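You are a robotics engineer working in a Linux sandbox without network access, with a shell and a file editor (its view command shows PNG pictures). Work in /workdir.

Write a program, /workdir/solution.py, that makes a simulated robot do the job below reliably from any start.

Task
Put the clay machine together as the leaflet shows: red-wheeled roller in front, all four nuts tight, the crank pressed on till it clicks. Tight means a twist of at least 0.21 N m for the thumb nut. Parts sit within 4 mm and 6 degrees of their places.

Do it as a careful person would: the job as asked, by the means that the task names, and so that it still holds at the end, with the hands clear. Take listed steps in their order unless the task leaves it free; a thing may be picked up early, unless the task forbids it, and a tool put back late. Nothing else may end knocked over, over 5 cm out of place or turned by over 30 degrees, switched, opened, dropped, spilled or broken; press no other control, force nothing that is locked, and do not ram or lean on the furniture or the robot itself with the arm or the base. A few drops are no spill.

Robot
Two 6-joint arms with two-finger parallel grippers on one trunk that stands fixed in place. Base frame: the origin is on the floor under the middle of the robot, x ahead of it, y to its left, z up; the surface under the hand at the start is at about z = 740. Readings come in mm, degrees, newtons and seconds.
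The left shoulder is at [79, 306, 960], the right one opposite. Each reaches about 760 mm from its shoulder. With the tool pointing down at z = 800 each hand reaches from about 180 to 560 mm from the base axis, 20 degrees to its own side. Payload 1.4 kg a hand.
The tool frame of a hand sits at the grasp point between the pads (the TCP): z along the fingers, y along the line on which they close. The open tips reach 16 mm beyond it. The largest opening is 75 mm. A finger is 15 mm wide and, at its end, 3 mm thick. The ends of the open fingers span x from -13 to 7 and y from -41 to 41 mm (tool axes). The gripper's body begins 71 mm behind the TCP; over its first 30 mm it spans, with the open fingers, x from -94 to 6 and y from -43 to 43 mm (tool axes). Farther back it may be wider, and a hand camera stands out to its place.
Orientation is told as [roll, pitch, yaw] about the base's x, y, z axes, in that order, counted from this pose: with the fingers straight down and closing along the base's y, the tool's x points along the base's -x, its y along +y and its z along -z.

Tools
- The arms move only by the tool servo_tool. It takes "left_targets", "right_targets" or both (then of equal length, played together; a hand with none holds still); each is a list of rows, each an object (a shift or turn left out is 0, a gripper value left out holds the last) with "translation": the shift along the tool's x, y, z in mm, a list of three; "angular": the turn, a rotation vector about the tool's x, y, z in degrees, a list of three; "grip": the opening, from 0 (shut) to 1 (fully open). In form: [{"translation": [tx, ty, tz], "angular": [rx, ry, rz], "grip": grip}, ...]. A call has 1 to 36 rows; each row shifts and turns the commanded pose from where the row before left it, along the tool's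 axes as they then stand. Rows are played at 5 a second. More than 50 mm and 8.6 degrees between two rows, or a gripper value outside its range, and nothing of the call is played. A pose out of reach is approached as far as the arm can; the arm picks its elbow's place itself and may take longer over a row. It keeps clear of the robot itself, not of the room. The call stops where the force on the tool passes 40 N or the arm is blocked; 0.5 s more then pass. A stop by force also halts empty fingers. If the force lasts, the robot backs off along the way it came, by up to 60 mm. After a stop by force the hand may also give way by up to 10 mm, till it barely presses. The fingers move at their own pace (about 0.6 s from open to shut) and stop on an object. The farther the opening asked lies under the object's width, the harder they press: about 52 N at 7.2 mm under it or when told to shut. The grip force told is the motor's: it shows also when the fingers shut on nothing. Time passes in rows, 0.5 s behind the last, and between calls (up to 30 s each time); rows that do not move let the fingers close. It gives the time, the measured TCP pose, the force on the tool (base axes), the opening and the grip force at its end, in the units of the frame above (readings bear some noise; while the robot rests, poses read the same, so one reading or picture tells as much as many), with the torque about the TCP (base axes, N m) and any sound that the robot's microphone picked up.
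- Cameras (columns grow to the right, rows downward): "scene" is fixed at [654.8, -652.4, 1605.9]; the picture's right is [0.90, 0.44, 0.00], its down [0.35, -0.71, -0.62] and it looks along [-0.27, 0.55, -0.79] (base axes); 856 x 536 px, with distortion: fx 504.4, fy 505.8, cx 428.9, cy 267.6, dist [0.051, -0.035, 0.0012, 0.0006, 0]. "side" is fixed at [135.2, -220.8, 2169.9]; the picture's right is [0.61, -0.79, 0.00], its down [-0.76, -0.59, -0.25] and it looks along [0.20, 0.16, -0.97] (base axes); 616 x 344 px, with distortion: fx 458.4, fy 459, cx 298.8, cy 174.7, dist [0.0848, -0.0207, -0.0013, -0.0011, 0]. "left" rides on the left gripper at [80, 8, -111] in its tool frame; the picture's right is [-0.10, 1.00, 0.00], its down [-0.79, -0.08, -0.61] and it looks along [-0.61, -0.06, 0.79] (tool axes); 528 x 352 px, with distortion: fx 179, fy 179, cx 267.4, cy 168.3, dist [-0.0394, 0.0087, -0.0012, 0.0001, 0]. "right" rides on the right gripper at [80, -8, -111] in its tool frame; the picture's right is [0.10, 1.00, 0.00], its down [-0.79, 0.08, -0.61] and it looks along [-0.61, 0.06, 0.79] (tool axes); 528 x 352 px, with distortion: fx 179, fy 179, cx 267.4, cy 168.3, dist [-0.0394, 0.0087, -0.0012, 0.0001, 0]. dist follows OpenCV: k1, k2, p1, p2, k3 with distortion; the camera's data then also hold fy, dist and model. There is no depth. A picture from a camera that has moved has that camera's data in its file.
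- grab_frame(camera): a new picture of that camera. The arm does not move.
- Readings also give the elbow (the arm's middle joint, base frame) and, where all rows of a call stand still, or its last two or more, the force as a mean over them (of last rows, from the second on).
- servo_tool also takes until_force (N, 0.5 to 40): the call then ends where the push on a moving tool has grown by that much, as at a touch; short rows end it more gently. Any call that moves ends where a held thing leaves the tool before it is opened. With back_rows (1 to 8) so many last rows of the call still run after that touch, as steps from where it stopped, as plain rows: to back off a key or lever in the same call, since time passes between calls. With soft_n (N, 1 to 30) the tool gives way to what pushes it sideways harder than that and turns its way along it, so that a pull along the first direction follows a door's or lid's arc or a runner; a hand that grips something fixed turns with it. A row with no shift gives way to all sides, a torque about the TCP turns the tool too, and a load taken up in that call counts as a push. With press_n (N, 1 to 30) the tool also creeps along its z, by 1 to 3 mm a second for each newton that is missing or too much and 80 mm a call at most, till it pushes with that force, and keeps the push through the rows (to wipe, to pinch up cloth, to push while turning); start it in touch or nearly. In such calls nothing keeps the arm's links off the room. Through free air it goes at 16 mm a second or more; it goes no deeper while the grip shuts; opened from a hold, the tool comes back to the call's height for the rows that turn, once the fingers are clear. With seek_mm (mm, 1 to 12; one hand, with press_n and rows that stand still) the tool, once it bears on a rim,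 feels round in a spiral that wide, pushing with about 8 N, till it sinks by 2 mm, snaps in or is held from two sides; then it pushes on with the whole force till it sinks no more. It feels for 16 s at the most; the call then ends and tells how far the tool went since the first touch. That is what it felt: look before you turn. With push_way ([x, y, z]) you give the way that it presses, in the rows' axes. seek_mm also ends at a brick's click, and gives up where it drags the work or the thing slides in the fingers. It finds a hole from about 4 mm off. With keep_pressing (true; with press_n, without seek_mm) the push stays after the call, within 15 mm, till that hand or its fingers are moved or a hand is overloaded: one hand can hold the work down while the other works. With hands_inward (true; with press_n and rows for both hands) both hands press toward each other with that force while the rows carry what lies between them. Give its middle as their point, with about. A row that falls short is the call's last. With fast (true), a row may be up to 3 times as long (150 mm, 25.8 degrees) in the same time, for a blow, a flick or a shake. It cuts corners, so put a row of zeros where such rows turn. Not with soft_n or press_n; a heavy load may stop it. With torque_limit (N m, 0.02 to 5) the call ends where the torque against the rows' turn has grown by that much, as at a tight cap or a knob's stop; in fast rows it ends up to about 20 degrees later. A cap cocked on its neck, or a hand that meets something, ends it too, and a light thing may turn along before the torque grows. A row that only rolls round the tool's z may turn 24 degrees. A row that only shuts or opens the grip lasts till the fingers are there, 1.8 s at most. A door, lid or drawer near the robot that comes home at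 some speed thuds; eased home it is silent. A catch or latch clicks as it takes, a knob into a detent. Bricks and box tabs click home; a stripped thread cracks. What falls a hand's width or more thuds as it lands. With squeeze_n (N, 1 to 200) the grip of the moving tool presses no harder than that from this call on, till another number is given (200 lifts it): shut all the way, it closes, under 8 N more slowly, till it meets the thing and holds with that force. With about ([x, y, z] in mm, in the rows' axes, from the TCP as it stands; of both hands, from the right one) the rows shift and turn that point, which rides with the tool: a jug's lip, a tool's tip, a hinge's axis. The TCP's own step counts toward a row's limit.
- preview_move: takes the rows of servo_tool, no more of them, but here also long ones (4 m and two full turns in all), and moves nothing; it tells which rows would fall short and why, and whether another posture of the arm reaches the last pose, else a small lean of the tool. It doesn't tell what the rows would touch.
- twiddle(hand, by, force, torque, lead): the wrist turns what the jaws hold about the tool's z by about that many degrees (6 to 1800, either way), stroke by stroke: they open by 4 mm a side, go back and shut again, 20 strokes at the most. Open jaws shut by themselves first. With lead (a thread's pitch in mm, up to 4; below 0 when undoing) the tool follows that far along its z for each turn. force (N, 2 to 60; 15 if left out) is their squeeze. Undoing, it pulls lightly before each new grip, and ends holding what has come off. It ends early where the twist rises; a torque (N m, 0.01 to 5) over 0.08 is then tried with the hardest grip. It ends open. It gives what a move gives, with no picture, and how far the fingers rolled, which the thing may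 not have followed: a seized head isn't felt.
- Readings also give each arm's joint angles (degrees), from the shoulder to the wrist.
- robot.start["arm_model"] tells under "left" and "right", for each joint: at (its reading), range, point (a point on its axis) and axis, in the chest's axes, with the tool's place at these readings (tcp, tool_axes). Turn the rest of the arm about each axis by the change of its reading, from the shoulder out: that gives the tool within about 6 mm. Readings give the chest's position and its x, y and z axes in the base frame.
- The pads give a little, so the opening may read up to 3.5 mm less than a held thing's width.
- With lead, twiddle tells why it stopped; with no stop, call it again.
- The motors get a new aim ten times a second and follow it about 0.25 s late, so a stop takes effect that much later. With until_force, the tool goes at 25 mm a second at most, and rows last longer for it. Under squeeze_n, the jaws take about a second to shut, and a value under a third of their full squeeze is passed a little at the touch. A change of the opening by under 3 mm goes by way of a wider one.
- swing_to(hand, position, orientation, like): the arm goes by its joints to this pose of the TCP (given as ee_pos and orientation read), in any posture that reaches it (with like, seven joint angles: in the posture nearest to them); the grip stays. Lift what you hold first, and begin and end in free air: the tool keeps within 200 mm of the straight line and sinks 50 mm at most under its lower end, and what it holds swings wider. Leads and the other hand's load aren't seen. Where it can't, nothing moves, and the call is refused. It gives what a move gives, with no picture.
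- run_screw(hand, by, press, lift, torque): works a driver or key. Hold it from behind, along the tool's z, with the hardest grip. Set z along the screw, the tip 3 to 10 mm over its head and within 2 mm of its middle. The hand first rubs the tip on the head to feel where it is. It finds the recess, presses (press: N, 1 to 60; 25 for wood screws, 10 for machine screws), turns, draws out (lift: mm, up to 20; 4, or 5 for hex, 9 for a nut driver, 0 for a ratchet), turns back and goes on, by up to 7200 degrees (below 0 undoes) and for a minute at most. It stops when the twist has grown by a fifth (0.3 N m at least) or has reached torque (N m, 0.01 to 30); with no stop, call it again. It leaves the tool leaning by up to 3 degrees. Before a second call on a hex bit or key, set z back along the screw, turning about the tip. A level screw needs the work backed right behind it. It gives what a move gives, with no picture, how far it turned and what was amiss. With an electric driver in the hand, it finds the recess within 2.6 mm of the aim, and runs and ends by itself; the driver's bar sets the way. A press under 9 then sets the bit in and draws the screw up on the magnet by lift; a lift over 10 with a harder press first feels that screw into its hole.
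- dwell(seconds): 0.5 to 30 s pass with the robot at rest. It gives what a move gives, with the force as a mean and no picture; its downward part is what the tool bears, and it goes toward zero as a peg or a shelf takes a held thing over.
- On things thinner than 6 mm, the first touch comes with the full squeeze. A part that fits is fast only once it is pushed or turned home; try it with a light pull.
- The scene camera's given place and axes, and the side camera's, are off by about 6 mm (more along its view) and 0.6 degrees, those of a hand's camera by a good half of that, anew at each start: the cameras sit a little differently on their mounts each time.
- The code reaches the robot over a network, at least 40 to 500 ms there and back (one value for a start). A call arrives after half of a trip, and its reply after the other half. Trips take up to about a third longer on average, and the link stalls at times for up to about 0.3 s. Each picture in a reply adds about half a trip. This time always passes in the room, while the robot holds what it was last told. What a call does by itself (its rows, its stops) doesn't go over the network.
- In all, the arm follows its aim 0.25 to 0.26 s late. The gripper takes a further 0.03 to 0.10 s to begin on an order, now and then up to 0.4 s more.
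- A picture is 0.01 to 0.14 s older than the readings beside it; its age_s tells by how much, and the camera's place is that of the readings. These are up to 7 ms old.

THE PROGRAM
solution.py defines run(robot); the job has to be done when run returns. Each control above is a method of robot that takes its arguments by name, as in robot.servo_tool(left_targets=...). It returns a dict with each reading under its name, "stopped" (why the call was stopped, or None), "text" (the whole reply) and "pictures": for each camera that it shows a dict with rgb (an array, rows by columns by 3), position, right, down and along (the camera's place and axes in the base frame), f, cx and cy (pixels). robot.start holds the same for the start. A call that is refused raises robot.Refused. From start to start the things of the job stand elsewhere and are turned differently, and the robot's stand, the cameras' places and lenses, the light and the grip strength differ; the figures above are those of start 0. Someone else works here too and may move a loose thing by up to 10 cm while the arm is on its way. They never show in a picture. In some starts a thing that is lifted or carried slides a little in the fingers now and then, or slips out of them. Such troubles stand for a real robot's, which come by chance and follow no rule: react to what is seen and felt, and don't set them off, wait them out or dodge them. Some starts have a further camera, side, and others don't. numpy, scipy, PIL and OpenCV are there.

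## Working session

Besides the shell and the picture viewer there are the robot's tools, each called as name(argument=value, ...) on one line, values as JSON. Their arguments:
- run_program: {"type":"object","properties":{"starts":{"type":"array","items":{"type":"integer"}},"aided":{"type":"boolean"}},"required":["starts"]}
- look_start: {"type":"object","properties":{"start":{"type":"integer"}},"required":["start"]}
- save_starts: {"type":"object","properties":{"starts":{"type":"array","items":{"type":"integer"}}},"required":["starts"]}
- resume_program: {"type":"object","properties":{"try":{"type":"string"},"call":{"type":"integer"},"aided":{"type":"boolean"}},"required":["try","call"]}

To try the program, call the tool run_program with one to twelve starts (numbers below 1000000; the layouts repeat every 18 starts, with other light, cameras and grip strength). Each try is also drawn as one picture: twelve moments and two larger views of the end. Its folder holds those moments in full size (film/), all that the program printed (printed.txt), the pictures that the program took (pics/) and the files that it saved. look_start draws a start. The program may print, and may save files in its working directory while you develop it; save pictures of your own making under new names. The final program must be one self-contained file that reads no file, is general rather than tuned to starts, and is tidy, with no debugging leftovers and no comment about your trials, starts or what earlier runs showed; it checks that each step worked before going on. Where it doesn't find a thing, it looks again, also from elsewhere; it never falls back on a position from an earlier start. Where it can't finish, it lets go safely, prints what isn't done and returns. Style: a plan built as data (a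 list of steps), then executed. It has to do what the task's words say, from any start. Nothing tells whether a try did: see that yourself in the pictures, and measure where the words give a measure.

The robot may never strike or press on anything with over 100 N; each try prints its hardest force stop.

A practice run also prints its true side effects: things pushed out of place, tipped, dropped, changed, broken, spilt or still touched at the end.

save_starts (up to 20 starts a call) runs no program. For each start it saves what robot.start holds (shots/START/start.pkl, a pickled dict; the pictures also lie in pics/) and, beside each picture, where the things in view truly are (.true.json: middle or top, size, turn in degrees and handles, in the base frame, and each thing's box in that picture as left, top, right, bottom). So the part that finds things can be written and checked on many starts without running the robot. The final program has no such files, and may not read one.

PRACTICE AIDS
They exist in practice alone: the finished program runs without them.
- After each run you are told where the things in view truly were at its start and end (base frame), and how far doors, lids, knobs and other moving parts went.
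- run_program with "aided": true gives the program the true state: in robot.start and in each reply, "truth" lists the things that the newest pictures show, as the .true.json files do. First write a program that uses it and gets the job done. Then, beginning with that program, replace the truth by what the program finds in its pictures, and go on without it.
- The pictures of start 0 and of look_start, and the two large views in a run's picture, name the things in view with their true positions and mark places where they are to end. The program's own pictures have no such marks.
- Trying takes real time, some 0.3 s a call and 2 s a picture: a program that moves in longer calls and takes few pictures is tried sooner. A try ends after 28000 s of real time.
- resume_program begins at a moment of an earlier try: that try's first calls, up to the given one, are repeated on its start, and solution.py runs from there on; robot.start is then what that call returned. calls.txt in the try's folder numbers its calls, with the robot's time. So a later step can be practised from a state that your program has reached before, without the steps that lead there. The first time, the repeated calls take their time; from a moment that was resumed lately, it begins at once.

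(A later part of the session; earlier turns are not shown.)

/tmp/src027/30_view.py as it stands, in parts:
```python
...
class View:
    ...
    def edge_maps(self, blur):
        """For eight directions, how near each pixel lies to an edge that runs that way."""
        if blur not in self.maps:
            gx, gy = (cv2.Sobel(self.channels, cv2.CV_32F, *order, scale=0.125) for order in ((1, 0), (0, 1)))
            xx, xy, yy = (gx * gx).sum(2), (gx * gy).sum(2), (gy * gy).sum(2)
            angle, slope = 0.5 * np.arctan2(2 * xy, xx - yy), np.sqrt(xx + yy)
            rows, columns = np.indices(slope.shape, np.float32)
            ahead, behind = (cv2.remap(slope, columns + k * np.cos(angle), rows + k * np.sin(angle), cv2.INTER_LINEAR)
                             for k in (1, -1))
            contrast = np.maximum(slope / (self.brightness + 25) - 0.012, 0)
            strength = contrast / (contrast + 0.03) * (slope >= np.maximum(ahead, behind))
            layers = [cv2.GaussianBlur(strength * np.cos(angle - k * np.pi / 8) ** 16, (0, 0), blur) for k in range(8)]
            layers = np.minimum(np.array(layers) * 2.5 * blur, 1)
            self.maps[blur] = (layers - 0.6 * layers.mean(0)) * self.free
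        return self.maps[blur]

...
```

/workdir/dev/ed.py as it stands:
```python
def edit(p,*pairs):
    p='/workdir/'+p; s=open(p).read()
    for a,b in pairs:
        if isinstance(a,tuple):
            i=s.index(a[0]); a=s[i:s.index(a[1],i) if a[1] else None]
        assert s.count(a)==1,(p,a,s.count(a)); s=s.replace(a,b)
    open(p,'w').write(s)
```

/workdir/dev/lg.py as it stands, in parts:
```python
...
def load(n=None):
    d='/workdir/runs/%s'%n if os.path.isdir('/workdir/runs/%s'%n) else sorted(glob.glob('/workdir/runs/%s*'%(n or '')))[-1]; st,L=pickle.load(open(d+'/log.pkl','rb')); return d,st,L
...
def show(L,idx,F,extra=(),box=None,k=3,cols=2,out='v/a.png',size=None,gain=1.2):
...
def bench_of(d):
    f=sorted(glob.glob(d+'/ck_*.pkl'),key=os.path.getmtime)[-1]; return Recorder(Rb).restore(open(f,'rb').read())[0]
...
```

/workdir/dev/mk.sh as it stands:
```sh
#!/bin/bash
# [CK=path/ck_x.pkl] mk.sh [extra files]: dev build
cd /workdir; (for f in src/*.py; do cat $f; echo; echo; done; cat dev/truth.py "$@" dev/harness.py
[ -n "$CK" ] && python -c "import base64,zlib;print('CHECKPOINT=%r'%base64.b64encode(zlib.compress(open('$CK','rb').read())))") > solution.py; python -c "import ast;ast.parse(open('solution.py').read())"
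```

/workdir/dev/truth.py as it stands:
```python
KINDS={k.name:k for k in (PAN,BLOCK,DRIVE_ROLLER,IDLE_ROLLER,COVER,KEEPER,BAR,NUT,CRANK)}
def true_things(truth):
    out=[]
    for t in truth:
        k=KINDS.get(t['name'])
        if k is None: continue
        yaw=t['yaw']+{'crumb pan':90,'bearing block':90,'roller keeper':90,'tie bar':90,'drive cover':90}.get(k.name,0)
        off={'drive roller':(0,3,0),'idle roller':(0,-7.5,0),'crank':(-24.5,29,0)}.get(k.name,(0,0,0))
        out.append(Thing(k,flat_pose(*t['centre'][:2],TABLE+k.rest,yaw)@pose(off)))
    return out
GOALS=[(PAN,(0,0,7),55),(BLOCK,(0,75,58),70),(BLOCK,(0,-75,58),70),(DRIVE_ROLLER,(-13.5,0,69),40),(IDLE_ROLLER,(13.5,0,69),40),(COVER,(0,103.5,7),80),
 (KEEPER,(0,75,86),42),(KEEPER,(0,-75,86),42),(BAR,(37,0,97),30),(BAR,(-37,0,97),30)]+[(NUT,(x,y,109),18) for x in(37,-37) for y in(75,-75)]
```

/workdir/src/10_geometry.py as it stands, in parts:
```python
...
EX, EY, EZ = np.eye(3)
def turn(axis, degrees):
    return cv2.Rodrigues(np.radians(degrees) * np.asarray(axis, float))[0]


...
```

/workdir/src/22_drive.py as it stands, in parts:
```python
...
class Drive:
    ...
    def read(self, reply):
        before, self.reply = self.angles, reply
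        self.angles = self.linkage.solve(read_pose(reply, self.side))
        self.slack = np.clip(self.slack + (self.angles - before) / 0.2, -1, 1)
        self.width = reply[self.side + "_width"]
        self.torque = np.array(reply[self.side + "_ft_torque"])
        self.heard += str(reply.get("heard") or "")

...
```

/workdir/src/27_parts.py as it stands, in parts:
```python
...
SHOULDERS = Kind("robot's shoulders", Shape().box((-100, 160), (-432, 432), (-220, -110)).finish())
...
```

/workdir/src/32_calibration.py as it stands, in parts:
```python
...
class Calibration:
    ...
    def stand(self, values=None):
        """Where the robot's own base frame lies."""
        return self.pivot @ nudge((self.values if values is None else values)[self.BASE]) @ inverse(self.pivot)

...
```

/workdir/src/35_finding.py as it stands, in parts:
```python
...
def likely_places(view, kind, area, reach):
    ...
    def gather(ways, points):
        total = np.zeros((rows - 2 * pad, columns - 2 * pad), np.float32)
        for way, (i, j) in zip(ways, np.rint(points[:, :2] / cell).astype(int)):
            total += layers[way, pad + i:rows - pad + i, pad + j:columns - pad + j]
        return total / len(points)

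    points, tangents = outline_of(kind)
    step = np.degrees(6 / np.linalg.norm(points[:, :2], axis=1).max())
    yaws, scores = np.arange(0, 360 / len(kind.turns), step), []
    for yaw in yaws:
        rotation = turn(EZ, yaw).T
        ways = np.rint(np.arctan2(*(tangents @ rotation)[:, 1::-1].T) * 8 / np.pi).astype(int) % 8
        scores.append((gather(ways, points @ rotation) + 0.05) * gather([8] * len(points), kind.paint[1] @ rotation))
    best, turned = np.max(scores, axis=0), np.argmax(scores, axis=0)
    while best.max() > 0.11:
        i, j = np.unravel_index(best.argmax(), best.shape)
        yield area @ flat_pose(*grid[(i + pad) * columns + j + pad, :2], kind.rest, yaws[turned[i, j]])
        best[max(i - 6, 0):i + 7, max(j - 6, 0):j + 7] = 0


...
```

View /workdir/v/a.png

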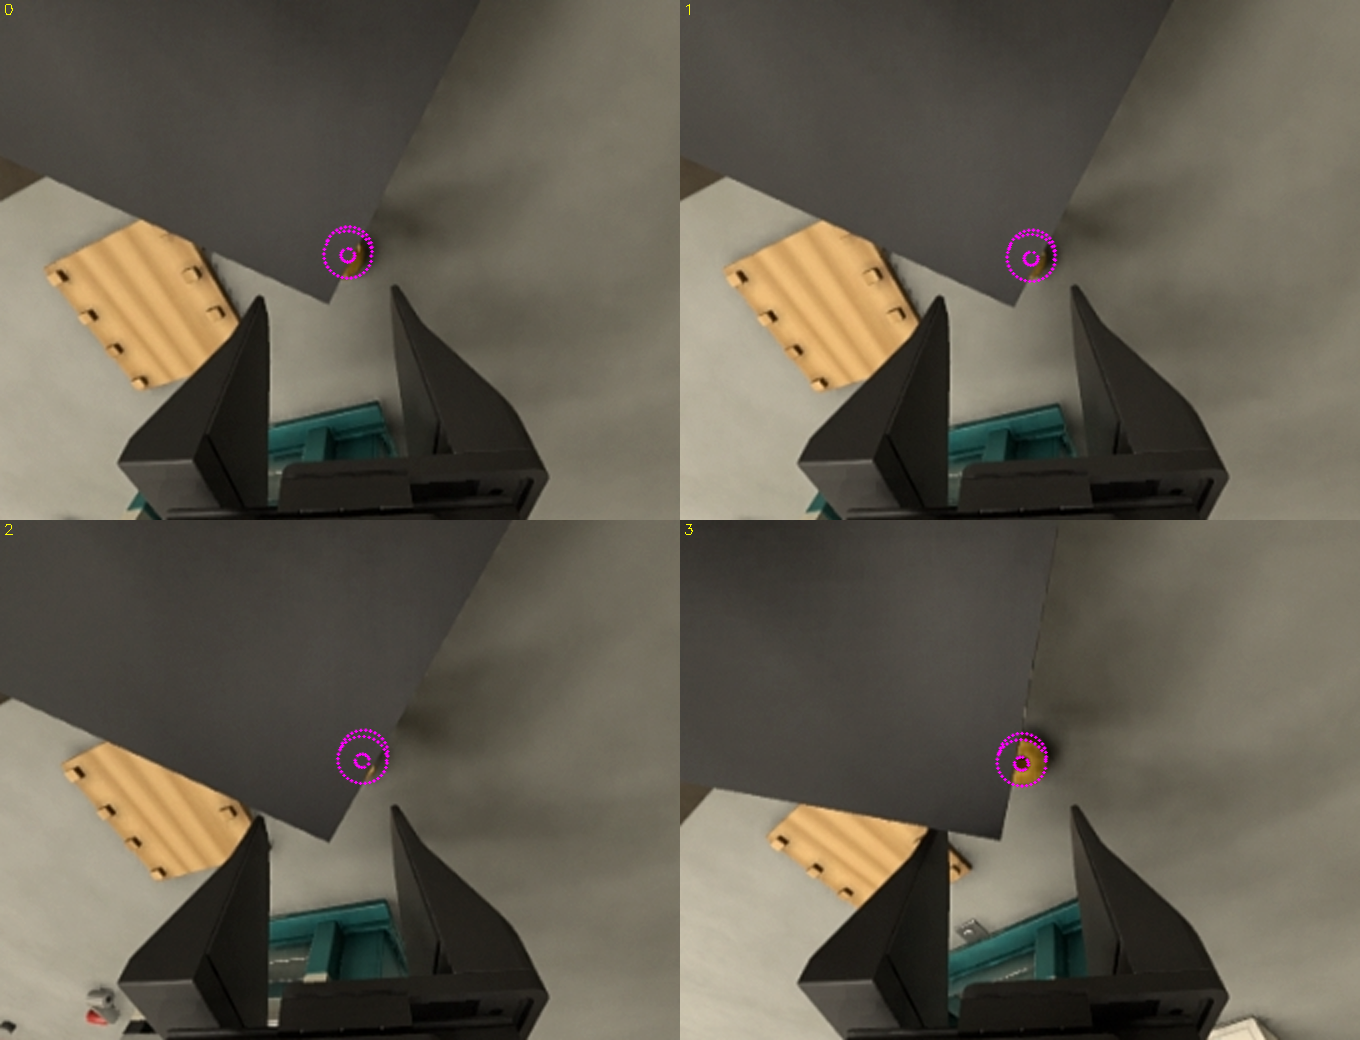

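```bash
cd /workdir; cat src/45_grasps.py src/27_parts.py; cat > /tmp/a.py <<'E'
exec(open('/workdir/dev/lg.py').read())
d,st,L=load('028_start3'); b=bench_of(d)
S=[t for t in b.things if t.kind is SHOULDERS][0]; print(S.place, b.hands[0].calibration.stand())
for r in L:
    if r['n'] in (490,495,527,532,564,569,601,603): print(r['n'],r['hidden'],r['camera'][:3,3])
show(L,[490,601,502,500],None,extra=[(SHOULDERS.shape,S.place)],k=1,box=(0,0,528,352))
E
python /tmp/a.py
```

```text
# ---------------------------------------------------------------- choosing how to take a part

PITCHES = np.arange(-15, 61, 7.5)
IMPOSSIBLE = 40.0
WIDE = 30    # the closing jaws do not square up a part that is wider than this


@dataclass(eq=False)
class Grip:
    """One way to hold a part: the tool's pose in the part's axes, and the hold and pitch that give it."""

    tool: np.ndarray
    spot: np.ndarray
    azimuth: float
    pitch: float
    width: float
    skew: float

    def askew(self, skew, roll):
        """The tool's pose when turned about the hold by skew and tilted across the jaws by roll."""
        about = pose(self.spot + 5 * EZ, turn(EZ, self.azimuth))
        raised = 0.35 * self.width * abs(np.sin(np.radians(roll)))
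        return lifted(about @ pose(rotation=turn(EZ, skew) @ turn(EX, roll)) @ inverse(about) @ self.tool, raised)

    def resembles(self, other):
        return (self.azimuth, self.width) == (other.azimuth, other.width) and abs(self.pitch - other.pitch) < 10


@cache
def grips_of(holds):
    grips = []
    for (spot, azimuth, width, skew), pitch in product(holds, PITCHES):
        tool = tool_pose((0, 0, 0), azimuth, pitch)
        drop = -carry(tool, np.vstack(finger_sections(0, 1)))[:, 2].min()
        tool[:3, 3] = spot + drop * EZ - 0.15 * min(pitch, 45) * turn(EZ, azimuth)[:, 0]
        grips.append(Grip(tool, np.array(spot, float), azimuth, pitch, width, skew))
    return grips


def clearance(points, things):
    return min([30.0, *(thing.gap(points) for thing in things)])


def crowding(gap, wanted):
    return np.inf if gap < 0.2 * wanted else max(0.0, 1 - gap / wanted) ** 2 * 3


def hidden_share(eye, thing, others):
    """How much of a part other things hide from a camera."""
    points, hidden = carry(thing.place, thing.kind.paint[1]), False
    for other in others:
        if other.kind.shape.high[2] > 50 and other.distance(thing.place) < 200 or other.kind is SHOULDERS:
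            back = inverse(other.place)
            hidden = hidden | other.kind.shape.hides(carry(back, eye), carry(back, points), 2)
    return np.mean(hidden)


def cheapest(costs, extra, most=40):
    """The lowest sum of a known cost and one that is dear to find out, and its index (None if all are impossible)."""
    best, choice = IMPOSSIBLE, None
    for index in np.argsort(costs)[:most]:
        if costs[index] >= best:
            break
        total = costs[index] + extra(index)
        if total < best:
            best, choice = total, index
    return best, choice


@dataclass(eq=False)
class Way:
    """A tool pose for taking or setting down a part, with the part's place and what speaks against it."""

    cost: float = np.inf
    tool: np.ndarray = None
    place: np.ndarray = None
    opening: float = 75.0


def way_to_take(hand, thing, grip, others, near=None):
    """The best way to take a lying part with a grip; it keeps close to the pose near, if one is given."""
    kind = thing.kind
    tilts = list(product(span(grip.skew, 9), span(4 if grip.width > WIDE else 8 if kind is COVER else 16, 4)))
    places = np.array([thing.place @ flat_pose(0, 0, 0, angle) for angle in kind.turns])
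    tools = (places[:, None] @ np.array([grip.askew(*tilt) for tilt in tilts])).reshape(-1, 4, 4)
    skews, rolls = np.tile(tilts, (len(places), 1)).T
    costs = hand.strain(tools) + (skews / 22) ** 2 + (rolls / 9) ** 2
    costs += 0 if near is None else np.minimum(angle_between(near, tools) / 20, 3)
    needed = grip.width / np.cos(np.radians(skews)) + 24 * abs(np.tan(np.radians(skews)))
    openings = np.minimum(needed + kind.opening, 75).round()

    def crowded(index):
        points = carry(tools[index], gripper_points(openings[index]))
        body = points[np.linalg.norm(points - tools[index, :3, 3], axis=1) > 60]
        cost = crowding(min(clearance(points, others), thing.gap(body), body[:, 2].min() - TABLE), 12)
        if cost < IMPOSSIBLE:
            swung = carry(tools[index] @ inverse(grip.askew(0, rolls[index])), kind.shape.points[::5])
            cost += 4 * (skews[index] != 0 and clearance(swung, others) < 2)
            cost += hidden_share((lifted(tools[index], 50) @ inverse(hand.mount))[:3, 3], thing, others)
        return cost

    cost, index = cheapest(costs, crowded)
    return Way() if index is None else Way(cost, tools[index], places[index // len(tilts)], openings[index])


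def way_to_set(hand, kind, grip, goal, others, rise):
    """The best way to bring a part straight down to its goal from rise mm above it."""
    rolls = np.array([roll for roll in span(kind.lean, 2) if kind is not PAN or abs(roll) > 5])
    places = np.array([goal @ flat_pose(0, 0, 0, angle) for angle in kind.turns])
    tools = (places[:, None] @ np.array([grip.askew(0, roll) for roll in rolls])).reshape(-1, 4, 4)
    costs = np.maximum(hand.strain(tools), hand.strain(lifted(tools, rise))) + np.tile(rolls / 7, len(places)) ** 2

    def crowded(index):
        points = carry(tools[index], gripper_points(round(grip.width + 6)))
        body = points[points[:, 2] > tools[index, 2, 3] + 12]
        return crowding(min(clearance(body, others), body[:, 2].min() - TABLE), 8)

    cost, index = cheapest(costs, crowded)
    return Way() if index is None else Way(cost, tools[index], places[index // len(rolls)])


@dataclass(eq=False)
class Trip:
    """One trip of a part in one hand; spot is a free place on the table, if it does not go to the machine."""

    cost: float
    hand: Hand = None
    thing: Thing = None
    grip: Grip = None
    spot: np.ndarray = None


def failures(bench, hand, grip):
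    """How often the present step has gone wrong with this hand and much the same grip."""
    return sum(trip.hand is hand and trip.grip.resembles(grip) for trip in bench.failed_trips)


def free_spots(thing, others, ground):
    """Level places for a part, within the ground that is known to be table and well clear of other things."""
    low, high = ground.min_bound, ground.max_bound
    height, spots = TABLE + (WHEEL_RADIUS if thing.kind in ROLLERS else thing.kind.rest), []
    for x, y, yaw in lattice(np.arange(low[0], high[0], 30), np.arange(low[1], high[1], 30), np.arange(0, 360, 30)):
        place = flat_pose(x, y, height, yaw)
        outline = carry(place, thing.kind.shape.points[::6])
        if (outline[:, :2] @ ground.equations[:, :2].T + ground.equations[:, 2]).max() < 0:
            if clearance(outline, others) > 22:
                spots.append(place)
    return np.array(spots).reshape(-1, 4, 4)


def plan_trip(bench, thing, holds, setting):
    """The first trip of the best way to the machine: straight there, or by a stop on the table.

    setting(hand, grip) gives the cost of fitting the part with that grip.
    """
    options, others = list(product(bench.hands, grips_of(holds))), bench.others(thing)
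    habit = np.array([((grip.pitch - 20) / 30) ** 2 + np.hypot(*grip.spot[:2]) / 50 + 0.3 * failures(bench, hand, grip) ** 2
                      for hand, grip in options])
    taking = habit + [way_to_take(hand, thing, grip, others).cost for hand, grip in options]
    proper = grips_of(holds)[:len(grips_of(thing.kind.holds))]
    fitting = habit + [setting(hand, grip) if grip in proper else np.inf for hand, grip in options]
    best = np.argmin(taking + fitting)
    direct = Trip(taking[best] + fitting[best], options[best][0], thing, options[best][1])
    spots = free_spots(thing, others, bench.ground) if taking.min() + fitting.min() + 3 < direct.cost else []
    if len(spots) == 0:
        return direct
    there = np.array([hand.strain(spots @ grip.tool) for hand, grip in options])
    first, second = there + taking[:, None], there + fitting[:, None]

    def crowded(index):
        laid = Thing(thing.kind, spots[index])
        (hand, grip), taker = options[first[:, index].argmin()], options[second[:, index].argmin()]
        points = carry(laid.place @ grip.tool, gripper_points(round(grip.width + 16)))
        return crowding(clearance(points, others), 15) + way_to_take(taker[0], laid, taker[1], others).cost

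    distances = np.linalg.norm(spots[:, :2, 3] - thing.place[:2, 3], axis=1)
    cost, index = cheapest(first.min(0) + second.min(0) + distances / 400 + 3, crowded, 120)
    if index is None or cost >= direct.cost:
        return direct
    hand, grip = options[first[:, index].argmin()]
    return Trip(cost, hand, thing, grip, spots[index])
@dataclass(eq=False)
class Kind:
    """One sort of part. Its axes are those that it has in the finished machine."""

    name: str
    shape: Shape
    count: int = 1
    rest: float = 0.0             # height of its origin while it lies ready
    top: float = 0.0              # height of the outline by which it is found
    paint: tuple = ("grey", ())   # its telling colour, and spots that have it
    turns: tuple = (0, 180)       # turns about the vertical after which it looks the same
    holds: tuple = ()             # ways to hold it while it is fitted
    makeshifts: tuple = ()        # further holds, good enough to bring it to a better spot
    opening: float = 24.0         # how much wider than the part the fingers come down
    lean: float = 0.0             # degrees by which it may be tilted across the jaws while it is set in
    weight: float = 0.5           # newtons
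    gauge: Shape = None           # the edges to measure it by, if not all of them

    def __post_init__(self):
        self.gauge = self.gauge or self.shape


def holds(spots, azimuths, width, skew=0):
    """Where the fingertips go, the tool's azimuth, the width there, and by how much the jaws may turn the part."""
    return tuple((tuple(spot), azimuth, width, skew) for spot in spots for azimuth in azimuths)


ALONG, ACROSS = (0, 180), (-90, 90)
WHEEL, WHEEL_RADIUS = lattice((-5, 5), (94, 99), [4]), 12.7
FRAME = Kind("frame", frame_shape())
LEAFLET = Kind("leaflet", leaflet_shape())
ROLLER_REST = Kind("roller rest", Shape().box((-55, 55), (-55, 55), (0, 5)).finish())
SHOULDERS = Kind("robot's shoulders", Shape().box((-100, 160), (-432, 432), (-220, -110)).finish())
PAN = Kind("crumb pan", pan_shape(), top=20, paint=("grey", lattice((-15, 15), (-45, 0, 45), [20])),
           holds=holds([(0, y, 8) for y in (0, -20, 20)], ACROSS, 55), lean=12, gauge=pan_rim())
BLOCK = Kind("bearing block", block_shape(), 2, top=28, paint=("pale", lattice((-27, -3, 3, 27), (-4, 4), [28])),
             holds=holds([(0, 0, 4)], ALONG, 18, 45), makeshifts=holds(lattice((-35, 35), [0], [4]), ALONG, 18, 45))
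DRIVE_ROLLER = Kind("drive roller", roller_shape(True), rest=20, paint=("red", WHEEL), turns=(0,),
                    holds=holds([(0, 0, -8)], ACROSS, 26), lean=16, weight=2)
IDLE_ROLLER = Kind("idle roller", roller_shape(False), rest=20, paint=("blue", WHEEL), turns=(0,),
                   holds=holds([(0, 0, -7)], ACROSS, 26), lean=16, weight=2)
COVER = Kind("drive cover", cover_shape(), top=85, paint=("teal", lattice((-26, -16, 16, 26), (-8, 8), [85])), turns=(0,),
             holds=holds([(0, 2, 89.5)], ALONG, 21.4) + holds([(0, 2, 89.5)], ACROSS, 10.8, 24),
             makeshifts=holds(lattice((-20, 20), [0], [68]), ALONG, 33))
KEEPER = Kind("roller keeper", keeper_shape(), 2, rest=12, top=11, paint=("dark", lattice(span(26, 13), (-4, 4), [11])),
              holds=holds([(0, 0, 0)], ALONG, 18, 45), makeshifts=holds(lattice((-35, 35), [0], [-1]), ALONG, 18, 45))
BAR = Kind("tie bar", bar_shape(), 2, top=12, paint=("grey", lattice((-4, 4), span(60, 30), [12])),
           holds=holds([(0, y, 1.5) for y in (0, -25, 25)], ACROSS, 18, 35),
           makeshifts=holds(lattice([0], (-60, 60), [1.5]), ACROSS, 18, 35), lean=16)
NUT = Kind("thumb nut", nut_shape(), 4, top=16, paint=("brass", lattice((-6, 6), (-6, 6), [16])),
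           turns=tuple(range(0, 360, 15)), holds=holds([(0, 0, 3)], (0,), 27.6))
CRANK = Kind("crank", crank_shape(), rest=10, paint=("red", lattice((46, 53), (-34, -42, -50), [3])), turns=(0,),
             holds=holds([(25, -23, -6)], ALONG, 5.6, 15), opening=16,
             makeshifts=holds([(0, -12, -7)], ACROSS, 20, 15) + holds([(50, -42, -7)], ACROSS, 19, 15))
ROLLERS = DRIVE_ROLLER, IDLE_ROLLER
PARTS = PAN, BLOCK, DRIVE_ROLLER, IDLE_ROLLER, COVER, KEEPER, BAR, NUT, CRANK


@dataclass(eq=False)
class Thing:
    kind: Kind
    place: np.ndarray
    fitted: bool = False

    def gap(self, points):
        return self.kind.shape.gap(carry(inverse(self.place), points))

    def distance(self, place):
        return np.linalg.norm(self.place[:3, 3] - place[:3, 3])

    def points(self):
        return carry(self.place, self.kind.shape.points)

    def overlaps(self, other, margin=-1.0):
        twice = self.kind is other.kind and self.distance(other.place) < 15
        return twice or min(other.gap(self.points()), self.gap(other.points())) < margin
[[  1.     0.     0.     9.3 ]
 [  0.     1.     0.   -12.58]
 [  0.     0.     1.   957.48]
 [  0.     0.     0.     1.  ]] [[  1.    -0.    -0.01  23.29]
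 [  0.     1.     0.   -26.29]
 [  0.01  -0.     1.    -8.06]
 [  0.     0.     0.     1.  ]]
490 0.0 [112.52 419.48 953.92]
495 0.25 [113.45 417.58 953.34]
527 0.25 [110.8  416.4  953.63]
532 0.25 [129.88 413.46 960.26]
564 0.25 [ 95.01 416.1  944.18]
569 0.25 [131.16 416.1  960.36]
601 0.0 [ 95.72 429.74 945.07]
603 0.0 [ 94.37 430.2  898.93]
```

View /workdir/v/a.png

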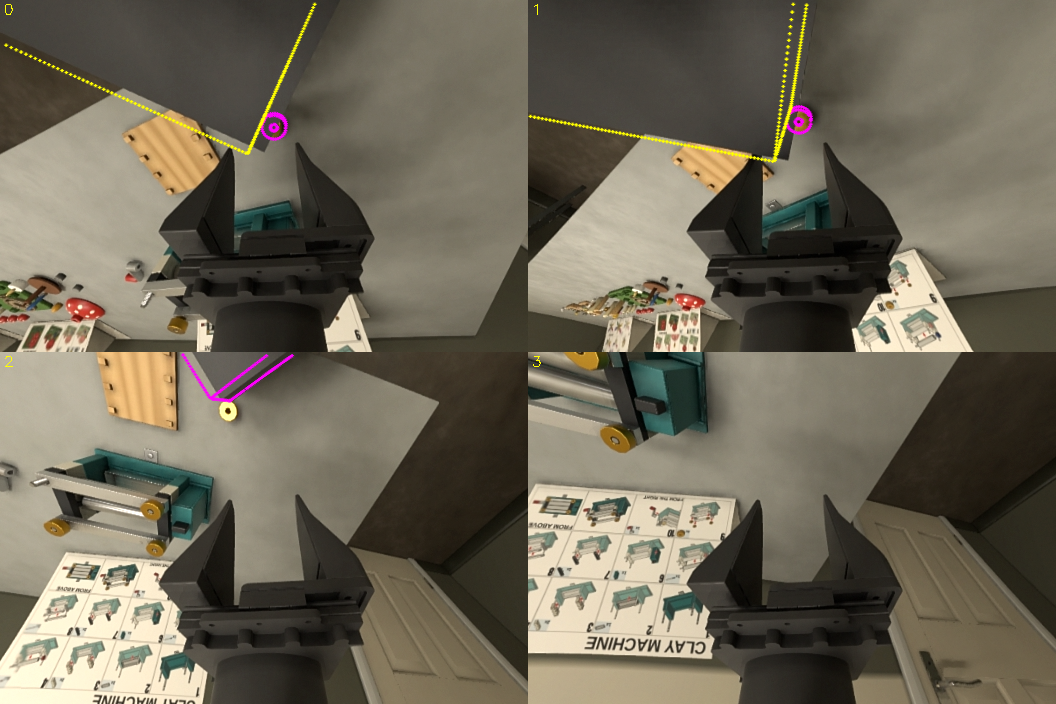

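```bash
cd /workdir; cat src/25_shapes.py | head -60; sed -n '/^class Shape/,$p' src/10_geometry.py; cat dev/ed.py
```

```text
# ---------------------------------------------------------------- the gripper and the machine's parts
# Machine axes: x away from the robot, y to its left, z up, from the table midway between the studs.

TABLE = 740.0
STUD_X, STUD_Y, STUD_TOP, WALL_TOP, PLATE_TOP = 37.0, 75.0, 127.0, 60.0, 9.0

# Cross-sections of a finger in tool axes: z, far x, near x, thickness.
FINGER = np.array([(16, 4.5, 5.4, 1.4), (13.5, -5.4, 6.5, 2.4), (10, -9.1, 6.5, 3.2), (6, -12.7, 6.5, 3.9),
                   (-1, -18.5, 6.5, 5.1), (-9.5, -23.6, 6.5, 6.6), (-14, -26.4, 6.5, 7.8), (-22, -31.5, 6.5, 11.2),
                   (-31, -38, 6.5, 15), (-42, -45, 6.5, 19.6), (-52, -50, 6.5, 23.6), (-70, -60, 6.5, 26)])


def finger_outline(width):
    """The edges of both fingers that the hand's camera sees against the background."""
    z, far, near, thickness = FINGER.T
    shape = Shape()
    for side in (-1, 1):
        shape.line(np.c_[near, side * (width / 2 + thickness), z][:11])
        shape.line(np.c_[far, np.full(len(z), side * width / 2), z][:8])
    return shape.finish()


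def finger_sections(width, side):
    return np.array([[(far, side * width / 2, z), (near, side * width / 2, z),
                      (near, side * (width / 2 + thickness), z), (far, side * (width / 2 + thickness), z)]
                     for z, far, near, thickness in FINGER])


@cache
def gripper_points(width):
    """Points on the fingers, the gripper's body and its camera, in tool axes."""
    fingers = []
    for z in np.r_[16, np.arange(13.5, -70, -6)]:
        far, near, thickness = (np.interp(-z, -FINGER[:, 0], column) for column in FINGER.T[1:])
        faces = np.outer((-1, 1), (width / 2, width / 2 + thickness)).ravel()
        fingers.append(lattice(np.linspace(far, near, 2 + int((near - far) / 7)), faces, [z]))
    body = lattice(span(50, 7.5) - 44, span(43, 7.5), [-71])
    heel = lattice([-94], span(46, 8), (-85, -101, -120, -140))
    back = lattice((-69, -44, -19, 6), (-50, 50), (-101, -140))
    stalk = lattice(np.linspace(14, 70, 9), span(20, 7), [-125])
    camera = lattice(span(13, 7) + 88, span(21, 7), (-110, -135))
    return np.vstack([*fingers, body, heel, back, stalk, camera])


def frame_shape():
    shape = Shape().box((-54.8, 54.8), (-88.8, 126.8), (2, PLATE_TOP))
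    for side in (-1, 1):
        shape.box((-47.3, 47.3), (side * STUD_Y - 8.5, side * STUD_Y + 8.5), (PLATE_TOP, WALL_TOP))
        shape.box((side * 27.9, side * 31.2), (8.5 - STUD_Y, STUD_Y - 8.5), (PLATE_TOP, 11))
        shape.box((side * 33.4, side * 36.9), (STUD_Y + 8.5, 123.9), (PLATE_TOP, 10.5))
        for row in (-1, 1):
            shape.rod(2, WALL_TOP, STUD_TOP, (row * STUD_X, side * STUD_Y), 3.85)
    return shape.box((-33.4, 33.4), (120.4, 123.9), (PLATE_TOP, 10.5)).finish()


def block_shape():
    shape = Shape().box((-47, 47), (-9, 9), (0, 7))
    shape.prism(1, -9, 9, [(7, -8.8), (21.8, -8.8), (28, -6.1), (28, 6.1), (21.8, 8.8), (7, 8.8)])
    for side in (-1, 1):
        outline = [(7, 18.2), (21.8, 18.2), (28, 20.9), (28, 47), (7, 47)]
class Shape:
    """A union of convex solids, with points sampled along the edges that a picture can show."""

    SPACING = 2.5

    def __init__(self):
        self.solids, self.rods, self.samples = [], [], []

    def add_edge(self, a, b, first, second):
        count = max(1, int(np.linalg.norm(b - a) / self.SPACING + 0.37))
        for share in (np.arange(count) + 0.5) / count:
            self.samples.append((a + share * (b - a), unit(b - a), first, second))

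    def prism(self, axis, low, high, outline, edges=True):
        """Extrudes a convex, counter-clockwise outline along a coordinate axis."""
        w, u, v = np.roll(np.eye(3), -axis, axis=0)
        corners = np.array([p * u + q * v for p, q in outline])
        following = np.roll(corners, -1, axis=0)
        normals = unit(np.cross(following - corners, w))
        self.solids.append((np.vstack([normals, w, -w]), np.r_[(normals * corners).sum(1), high, -low]))
        for i in range(len(corners) if edges else 0):
            self.add_edge(corners[i] + low * w, following[i] + low * w, normals[i], -w)
            self.add_edge(corners[i] + high * w, following[i] + high * w, normals[i], w)
            if normals[i] @ normals[i - 1] < 0.9:
                self.add_edge(corners[i] + low * w, corners[i] + high * w, normals[i], normals[i - 1])
        return self

    def box(self, x, y, z):
        (x0, x1), (y0, y1) = sorted(x), sorted(y)
        return self.prism(2, z[0], z[1], [(x0, y0), (x1, y0), (x1, y1), (x0, y1)])

    def ring(self, axis, level, centre, radius, facing=0):
        """A circular edge: the rim of a rod's end (facing +1 or -1) or of a hole (0)."""
        w, u, v = np.roll(np.eye(3), -axis, axis=0)
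        count = 16 if radius < 7.3 else 32
        for angle in np.arange(count) * 2 * np.pi / count:
            out = np.cos(angle) * u + np.sin(angle) * v
            point = level * w + centre[0] * u + centre[1] * v + radius * out
            self.samples.append((point, np.cross(w, out), out * abs(facing), facing * w))
        return self

    def rod(self, axis, low, high, centre, radius):
        w, u, v = np.roll(np.eye(3), -axis, axis=0)
        angles = np.arange(12) * np.pi / 6
        self.prism(axis, low, high, np.c_[np.cos(angles), np.sin(angles)] * radius + centre, edges=False)
        middle = centre[0] * u + centre[1] * v
        self.rods.append((middle + low * w, middle + high * w, radius))
        return self.ring(axis, low, centre, radius, -1).ring(axis, high, centre, radius, 1)

    def hull(self, corners):
        planes = np.unique(ConvexHull(corners).equations.round(5), axis=0)
        self.solids.append((planes[:, :3], -planes[:, 3]))
        return self

    def line(self, corners):
        for a, b in zip(corners, corners[1:]):
            self.add_edge(a, b, np.zeros(3), np.zeros(3))
        return self

    def contains(self, points, margin=0.0):
        inside = np.zeros(len(points), bool)
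        for normals, offsets in self.solids:
            inside |= (points @ normals.T <= offsets + margin).all(1)
        return inside

    def finish(self):
        """Drops the edges that lie buried or flat where two solids meet."""
        points, tangents, first, second = map(np.array, zip(*self.samples))
        filled = sum(self.contains(points + 0.7 * (i * first + j * second)).astype(int)
                     for i in (-1, 1) for j in (-1, 1))
        self.kept = (filled % 2 == 1) | ~first.any(1)
        self.points, self.tangents = points[self.kept], tangents[self.kept]
        self.low, self.high = points.min(0), points.max(0)
        return self

    def gap(self, points, far=30.0):
        """Roughly how near the nearest of the points comes to the shape; below zero where one is inside."""
        points = points[((points > self.low - far) & (points < self.high + far)).all(1)]
        return min([far, *((points @ normals.T - offsets).max(1).min(initial=far) for normals, offsets in self.solids)])

    def hides(self, eye, points, margin=-0.25):
        """Tells for each point whether this shape lies between it and the eye."""
        hidden = np.zeros(len(points), bool)
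        for normals, offsets in self.solids:
            gap = offsets + margin - normals @ eye
            rate = (points - eye) @ normals.T + 1e-9
            share = gap / rate
            enter = np.where(rate < 0, share, 0).max(1)
            leave = np.where(rate > 0, share, 1).min(1)
            hidden |= np.maximum(enter, 0) < np.minimum(leave, 1)
        return hidden

    def contours(self, eye):
        """All edge points and their directions, with the rods' outlines as the eye sees them."""
        points, tangents = [self.points], [self.tangents]
        for a, b, radius in self.rods:
            along = unit(b - a)
            toward = eye - a - along * ((eye - a) @ along)
            lean = min(radius / (np.linalg.norm(toward) + 1e-9), 1)
            count = max(1, int(np.linalg.norm(b - a) / self.SPACING + 0.37))
            line = a + np.outer((np.arange(count) + 0.5) / count, b - a)
            for side in (-1, 1):
                out = lean * unit(toward) + side * np.sqrt(1 - lean ** 2) * np.cross(along, unit(toward))
                points.append(line + radius * out)
                tangents.append(np.tile(along, (count, 1)))
        return np.vstack(points), np.vstack(tangents)


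class Assembly:
    """Several shapes, each at its own place, that are seen as one."""

    def __init__(self, members):
        self.members = [(shape, place, inverse(place)) for shape, place in members]

    def hides(self, eye, points, margin=-0.25):
        return np.any([shape.hides(carry(back, eye), carry(back, points), margin) for shape, _, back in self.members], 0)

    def contours(self, eye):
        found = [(place, *shape.contours(carry(back, eye))) for shape, place, back in self.members]
        return (np.vstack([carry(place, points) for place, points, _ in found]),
                np.vstack([tangents @ place[:3, :3].T for place, _, tangents in found]))
def edit(p,*pairs):
    p='/workdir/'+p; s=open(p).read()
    for a,b in pairs:
        if isinstance(a,tuple):
            i=s.index(a[0]); a=s[i:s.index(a[1],i) if a[1] else None]
        assert s.count(a)==1,(p,a,s.count(a)); s=s.replace(a,b)
    open(p,'w').write(s)
```

```bash
cd /workdir; cat src/22_drive.py src/20_linkage.py; sed -n '1,/^class Shape/p' src/10_geometry.py
```

```text
# ---------------------------------------------------------------- moving the joints

STIFFNESS = np.array([80, 80, 80, 12, 10, 10]) * 1000.0


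def read_pose(reply, side):
    rotation = Rotation.from_euler("xyz", reply[side + "_orientation"], degrees=True).as_matrix()
    return pose(reply[side + "_ee_pos"], rotation * [-1, 1, -1])


def eased(count):
    share = np.linspace(0, 1, count + 1)[1:]
    return share * share * (3 - 2 * share)


class Drive:
    """Moves one arm through joint angles, leading each joint by the lag that friction and load cause."""

    def __init__(self, robot, side):
        self.robot, self.side = robot, side
        self.linkage = Linkage(robot.start, side)
        self.lag = np.array([0.4, 1.55, 0.85, 0.85, 0.9, 0.95])
        self.sag = np.zeros(6)
        self.weight = 0.0
        self.adrift = False
        self.heard = ""
        self.slack = np.zeros(6)
        self.aim = self.angles = self.linkage.solve(read_pose(robot.start, side))
        self.read(robot.start)

    def read(self, reply):
        before, self.reply = self.angles, reply
        self.angles = self.linkage.solve(read_pose(reply, self.side))
        self.slack = np.clip(self.slack + (self.angles - before) / 0.2, -1, 1)
        self.width = reply[self.side + "_width"]
        self.torque = np.array(reply[self.side + "_ft_torque"])
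        self.heard += str(reply.get("heard") or "")

    def rows_to(self, aim):
        """The rows that lead from the present aim to the next."""
        count = 1
        while True:
            poses = self.linkage.forward(np.linspace(self.aim, aim, count + 1))
            steps = as_six(np.linalg.inv(poses[:-1]) @ poses[1:])
            shifts, turns = steps[:, :3], np.degrees(steps[:, 3:])
            if np.linalg.norm(shifts, axis=1).max() < 49 and np.linalg.norm(turns, axis=1).max() < 8.5:
                self.aim = aim
                return [{"translation": s.tolist(), "angular": t.tolist()} for s, t in zip(shifts, turns)]
            count += 1

    def send(self, aims, openings=None, **options):
        """Plays the aims, with the openings (mm) that are given by index; tells whether all were played."""
        waiting = list(enumerate(aims))
        while waiting:
            rows = []
            while waiting and len(rows) < 33:
                index, aim = waiting.pop(0)
                rows += self.rows_to(aim)
                if openings and index in openings:
                    rows[-1]["grip"] = float(np.clip(openings[index] / 75, 0, 1))
            self.read(self.robot.servo_tool(**{self.side + "_targets": rows}, **options))
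            if self.reply["stopped"] or any("out of reach" in key for key in self.reply):
                self.adrift = True
                return False
        return True

    def relax(self, openings=None):
        """Takes the aim back to where the arm is, so that it stops pressing."""
        self.send([self.aim if self.adrift else self.resting(self.angles)] * 2, openings)
        self.anchor()

    def anchor(self):
        """After a call that was cut short, commands the present pose outright, so that the aim is known again."""
        if self.adrift:
            self.aim, self.adrift = self.angles, False
            tool = self.linkage.forward(self.resting(self.angles))
            orientation = Rotation.from_matrix(tool[:3, :3] * [-1, 1, -1]).as_euler("xyz", degrees=True)
            with suppress(self.robot.Refused):
                self.read(self.robot.swing_to(hand=self.side, position=tool[:3, 3].tolist(), orientation=orientation.tolist(),
                                              like=self.reply[self.side + "_joint angles"]))
                self.aim = self.linkage.solve(tool)

    def yielding(self, angles, force):
        """How far, in degrees, the aims must lead the joints for the tool to push with a force."""
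        return np.degrees(np.asarray(force) @ self.linkage.jacobian(angles)[:3] / STIFFNESS)

    def resting(self, angles):
        return angles + self.sag + self.yielding(angles, self.weight * EZ)

    def leading(self, path, start):
        """Aims for a path of joint angles, and the way in which each joint moves last."""
        aims, ways, turned = [], np.zeros(6), start
        for angles in path:
            moves = abs(angles - turned) > 0.12 * (ways * (angles - turned) <= 0)
            ways = np.where(moves, np.sign(angles - turned), ways)
            turned = np.where(moves, angles, turned)
            aims.append(self.resting(angles) + ways * self.lag)
        return aims, ways

    def follow(self, path, opening=None, free=True):
        """Takes the joints along a path. In free air, what they miss by corrects the next lead."""
        self.anchor()
        aims, ways = self.leading(path, self.angles)
        done = self.send([*aims, aims[-1], self.resting(path[-1])], None if opening is None else {0: opening})
        if done and free and path[-1][2] > 40:
            miss = np.clip(path[-1] - self.angles, -0.8, 0.8) * abs(ways)
            self.sag = np.clip(self.sag + 0.25 * miss, -3, 3)
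            self.lag = np.clip(self.lag + 0.1 * miss * ways, 0.1, 2.5)
        return done
# ---------------------------------------------------------------- arm kinematics

JOINTS = [0, 1, 3, 4, 5, 6]


def angle_about(axis, a, b):
    """The turn about an axis, in degrees, that brings direction a to direction b."""
    return np.degrees(np.arctan2(np.cross(a, b) @ axis, (a * b).sum(-1) - (a @ axis) * (b @ axis)))


def moved(motions, vector, weight=1):
    """A point (weight 1) or a direction (weight 0) after each of the motions."""
    return motions[..., :3, :3] @ vector + weight * motions[..., :3, 3]


class Linkage:
    """The nominal geometry of one arm; angles and poses may come in stacks."""

    def __init__(self, start, side):
        model = start["arm_model"][side]
        self.chest = chest = pose(start["chest position"], Rotation.from_matrix(np.transpose(start["chest axes"])).as_matrix())
        self.zero = np.array(model["at"])[JOINTS]
        self.limits = np.array(model["range"])[JOINTS]
        self.points = carry(chest, np.array(model["point"])[JOINTS])
        self.axes = unit(np.array(model["axis"])[JOINTS] @ chest[:3, :3].T)
        self.home = chest @ pose(model["tcp"], Rotation.from_matrix(np.transpose(model["tool_axes"])).as_matrix())
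        self.twists = np.zeros((6, 4, 4))
        for twist, axis, point in zip(self.twists, self.axes, self.points):
            twist[:3, :3], twist[:3, 3] = np.cross(np.eye(3), axis), np.cross(point, axis)

    def spin(self, joint, degrees):
        angle, twist = np.radians(degrees)[..., None, None], self.twists[joint]
        return np.eye(4) + np.sin(angle) * twist + (1 - np.cos(angle)) * (twist @ twist)

    def links(self, angles):
        """How each link has moved from where the model shows it."""
        motions = [self.spin(0, angles[..., 0] - self.zero[0])]
        for joint in range(1, 6):
            motions.append(motions[-1] @ self.spin(joint, angles[..., joint] - self.zero[joint]))
        return motions

    def forward(self, angles):
        return self.links(angles)[-1] @ self.home

    def jacobian(self, angles):
        """Shift (mm) and turn (radians) of the tool for one radian of each joint, in the base's axes."""
        motions = self.links(angles)
        tool = (motions[-1] @ self.home)[:3, 3]
        axes = np.array([moved(motion, axis, 0) for motion, axis in zip(motions, self.axes)])
        points = np.array([moved(motion, point) for motion, point in zip(motions, self.points)])
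        return np.c_[np.cross(axes, tool - points), axes].T

    def solve(self, tool):
        """Joint angles for tool poses. Beyond its reach the arm comes out stretched straight."""
        points, axes, normal = self.points, self.axes, self.axes[1]
        wrist = points[4] + axes[4] * ((points[5] - points[4]) @ axes[4])
        motion = tool @ inverse(self.home)
        base = angle_about(axes[0], wrist - points[0], moved(motion, wrist) - points[0])
        motion = self.spin(0, -base) @ motion
        last = moved(motion, axes[5], 0)
        lean = np.degrees(np.arcsin(np.clip(last @ normal, -1, 1)) - np.arcsin(axes[5] @ normal))
        lean = lean * np.sign(np.cross(axes[4], axes[5]) @ normal)
        pitch = angle_about(normal, moved(self.spin(4, lean), axes[5], 0), last)
        rest = self.spin(4, -lean) @ self.spin(3, -pitch) @ motion
        roll = angle_about(axes[5], axes[4], moved(rest, axes[4], 0))
        upper, fore = points[2] - points[1], points[3] - points[2]
        span = moved(motion, wrist) + moved(self.spin(3, pitch), points[3] - wrist, 0) - points[1]
        bend = ((span ** 2).sum(-1) - upper @ upper - fore @ fore) / (2 * np.sqrt((upper @ upper) * (fore @ fore)))
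        elbow = np.degrees(np.arccos(np.clip(bend, -1, 1))) - angle_about(normal, upper, fore)
        shoulder = angle_about(normal, upper + moved(self.spin(2, elbow), fore, 0), span)
        return wrap(self.zero + np.stack([base, shoulder, elbow, pitch - shoulder - elbow, lean, roll], -1))
# ---------------------------------------------------------------- geometry

EX, EY, EZ = np.eye(3)


def turn(axis, degrees):
    return cv2.Rodrigues(np.radians(degrees) * np.asarray(axis, float))[0]


def rotvec(rotation):
    return Rotation.from_matrix(rotation).as_rotvec()


def pose(position=(0, 0, 0), rotation=np.eye(3)):
    result = np.eye(4)
    result[:3, :3], result[:3, 3] = rotation, position
    return result


def poses(positions, rotations):
    """A stack of poses."""
    result = np.zeros(np.broadcast_shapes(np.shape(positions)[:-1], np.shape(rotations)[:-2]) + (4, 4))
    result[..., :3, :3], result[..., :3, 3], result[..., 3, 3] = rotations, positions, 1
    return result


def flat_pose(x, y, z, yaw=0.0):
    return pose((x, y, z), turn(EZ, yaw))


def shifted(a, shift):
    return pose(shift) @ a


def lifted(a, height):
    return shifted(a, height * EZ)


def inverse(a):
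    return pose(-a[:3, :3].T @ a[:3, 3], a[:3, :3].T)


def carry(a, points):
    return np.asarray(points, float) @ a[:3, :3].T + a[:3, 3]


def nudge(six):
    """The pose given by a shift (mm) and a rotation vector (radians)."""
    return pose(six[:3], cv2.Rodrigues(np.asarray(six[3:], float))[0])


def as_six(a):
    return np.concatenate([a[..., :3, 3], rotvec(a[..., :3, :3])], -1)


def yaw_of(a):
    return np.degrees(np.arctan2(a[1, 0] - a[0, 1], a[0, 0] + a[1, 1]))


def tilt_of(a):
    return np.degrees(np.arccos(np.clip(a[2, 2], -1, 1)))


def angle_between(a, b):
    """Degrees by which two poses are turned against each other; b may be a stack."""
    return np.degrees(np.arccos(np.clip(((a[:3, :3] * b[..., :3, :3]).sum((-2, -1)) - 1) / 2, -1, 1)))


def wrap(degrees):
    return (degrees + 180) % 360 - 180


def unit(vectors):
    return vectors / (np.linalg.norm(vectors, axis=-1, keepdims=True) + 1e-12)


def spread(shift, angle):
    """Standard deviations of a pose, from millimetres and degrees."""
    return np.r_[np.broadcast_to(shift, 3), np.radians(np.broadcast_to(angle, 3))]


def lattice(*spans):
    """All points of a grid; each span is a list of coordinates."""
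    return np.stack(np.meshgrid(*spans, indexing="ij"), -1).reshape(-1, len(spans)).astype(float)


def span(limit, step):
    return np.linspace(-limit, limit, 2 * int(np.ceil(limit / step)) + 1)


def levelled(place, height):
    return flat_pose(place[0, 3], place[1, 3], height, yaw_of(place))


class Shape:
```

```bash
cd /workdir; cat > /tmp/e.py <<'E'
exec(open('/workdir/dev/ed.py').read())
edit('src/30_view.py',(("            layers = [cv2.GaussianBlur(strength","        return self.maps[blur]"),
"""            layers = self.maps[blur] = np.empty((8, *slope.shape), np.float32)
            for way, layer in enumerate(layers):
                aligned = strength * np.cos(angle - way * np.pi / 8) ** 16
                layer[:] = np.minimum(2.5 * blur * cv2.GaussianBlur(aligned, (0, 0), blur), 1) * self.free
            layers -= 0.6 * layers.mean(0)
"""))
E
python /tmp/e.py; python dev/replay.py 028_start10 40 | head -5 | cut -c1-150; dev/mk.sh dev/x9.py; rm -rf runs/028_start{0,4,5,8,9,11,12,13,14,17}
```

```text
(155, 155)
ck 0 0 (158, 184) 2
ck 1 25 (224, 344) 83
(224, 344) 91.205115785
         6058253 function calls (6041683 primitive calls) in 82.026 seconds
```

```bash
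cd /workdir; cat > /tmp/m.py <<'E'
src=open('/workdir/dev/replay.py').read().replace("p=cProfile.Profile(); p.enable()","""
def wrapf(n):
    f=globals()[n]
    def g(*a,**k):
        r=f(*a,**k)
        if hasattr(r,'__next__'): r=list(r)
        print(n,rss(),flush=True); return r
    globals()[n]=g
for n in ('frames_in','leaflet_in','tints_of','parts_in'): wrapf(n)
""").replace("p.disable(); print(rss(),time.process_time()); pstats.Stats(p).sort_stats('cumtime').print_stats(45)","")
import sys; sys.argv=['','028_start10','25']; exec(src)
E
python /tmp/m.py | tr '\n' ';'
```

```text
(155, 156);ck 0 0 (159, 183) 2;frames_in (203, 250);frames_in (226, 250);frames_in (239, 272);frames_in (247, 272);leaflet_in (247, 272);tints_of (209, 272);tints_of (209, 272);tints_of (209, 272);tints_of (209, 272);tints_of (209, 272);tints_of (214, 272);tints_of (214, 272);tints_of (214, 272);tints_of (214, 272);tints_of (214, 272);tints_of (232, 272);parts_in (339, 342);tints_of (231, 342);parts_in (297, 342);tints_of (238, 342);parts_in (338, 342);tints_of (237, 342);parts_in (298, 342);tints_of (223, 342);parts_in (291, 342);tints_of (223, 342);parts_in (292, 342);tints_of (223, 342);parts_in (292, 342);tints_of (223, 342);parts_in (293, 342);ck 1 25 (223, 342) 77;
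```

```bash
cd /workdir; cat > /tmp/e.py <<'E'
exec(open('/workdir/dev/ed.py').read())
edit('src/35_finding.py',(("    yaws, scores = np.arange(0, 360","    while best.max()"),
"""    best = turned = 0
    for yaw in np.arange(0, 360 / len(kind.turns), step):
        rotation = turn(EZ, yaw).T
        ways = np.rint(np.arctan2(*(tangents @ rotation)[:, 1::-1].T) * 8 / np.pi).astype(int) % 8
        score = (gather(ways, points @ rotation) + 0.05) * gather([8] * len(points), kind.paint[1] @ rotation)
        best, turned = np.maximum(best, score), np.where(score > best, yaw, turned)
"""),("yaws[turned[i, j]]","turned[i, j]"))
E
python /tmp/e.py; python /tmp/m.py | tr '\n' ';'; python dev/replay.py 028_start10 100 | head -6; dev/mk.sh dev/x9.py
```

```text
(155, 156);ck 0 0 (158, 184) 2;frames_in (203, 250);frames_in (228, 250);frames_in (241, 272);frames_in (247, 272);leaflet_in (247, 272);tints_of (209, 272);tints_of (209, 272);tints_of (209, 272);tints_of (209, 272);tints_of (209, 272);tints_of (214, 272);tints_of (214, 272);tints_of (214, 272);tints_of (214, 272);tints_of (214, 272);tints_of (232, 272);parts_in (287, 286);tints_of (213, 286);parts_in (249, 286);tints_of (235, 286);parts_in (284, 286);tints_of (233, 286);parts_in (251, 286);tints_of (251, 286);parts_in (251, 286);tints_of (251, 286);parts_in (251, 286);tints_of (251, 286);parts_in (251, 286);tints_of (251, 286);parts_in (251, 286);ck 1 25 (251, 286) 78;(155, 156)
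ck 0 0 (158, 184) 2
ck 1 25 (241, 286) 84
ck 2 59 (241, 286) 95
ck 3 79 (241, 286) 103
ck 4 98 (241, 286) 110Exception ignored on flushing sys.stdout:
BrokenPipeError: [Errno 32] Broken pipe
```

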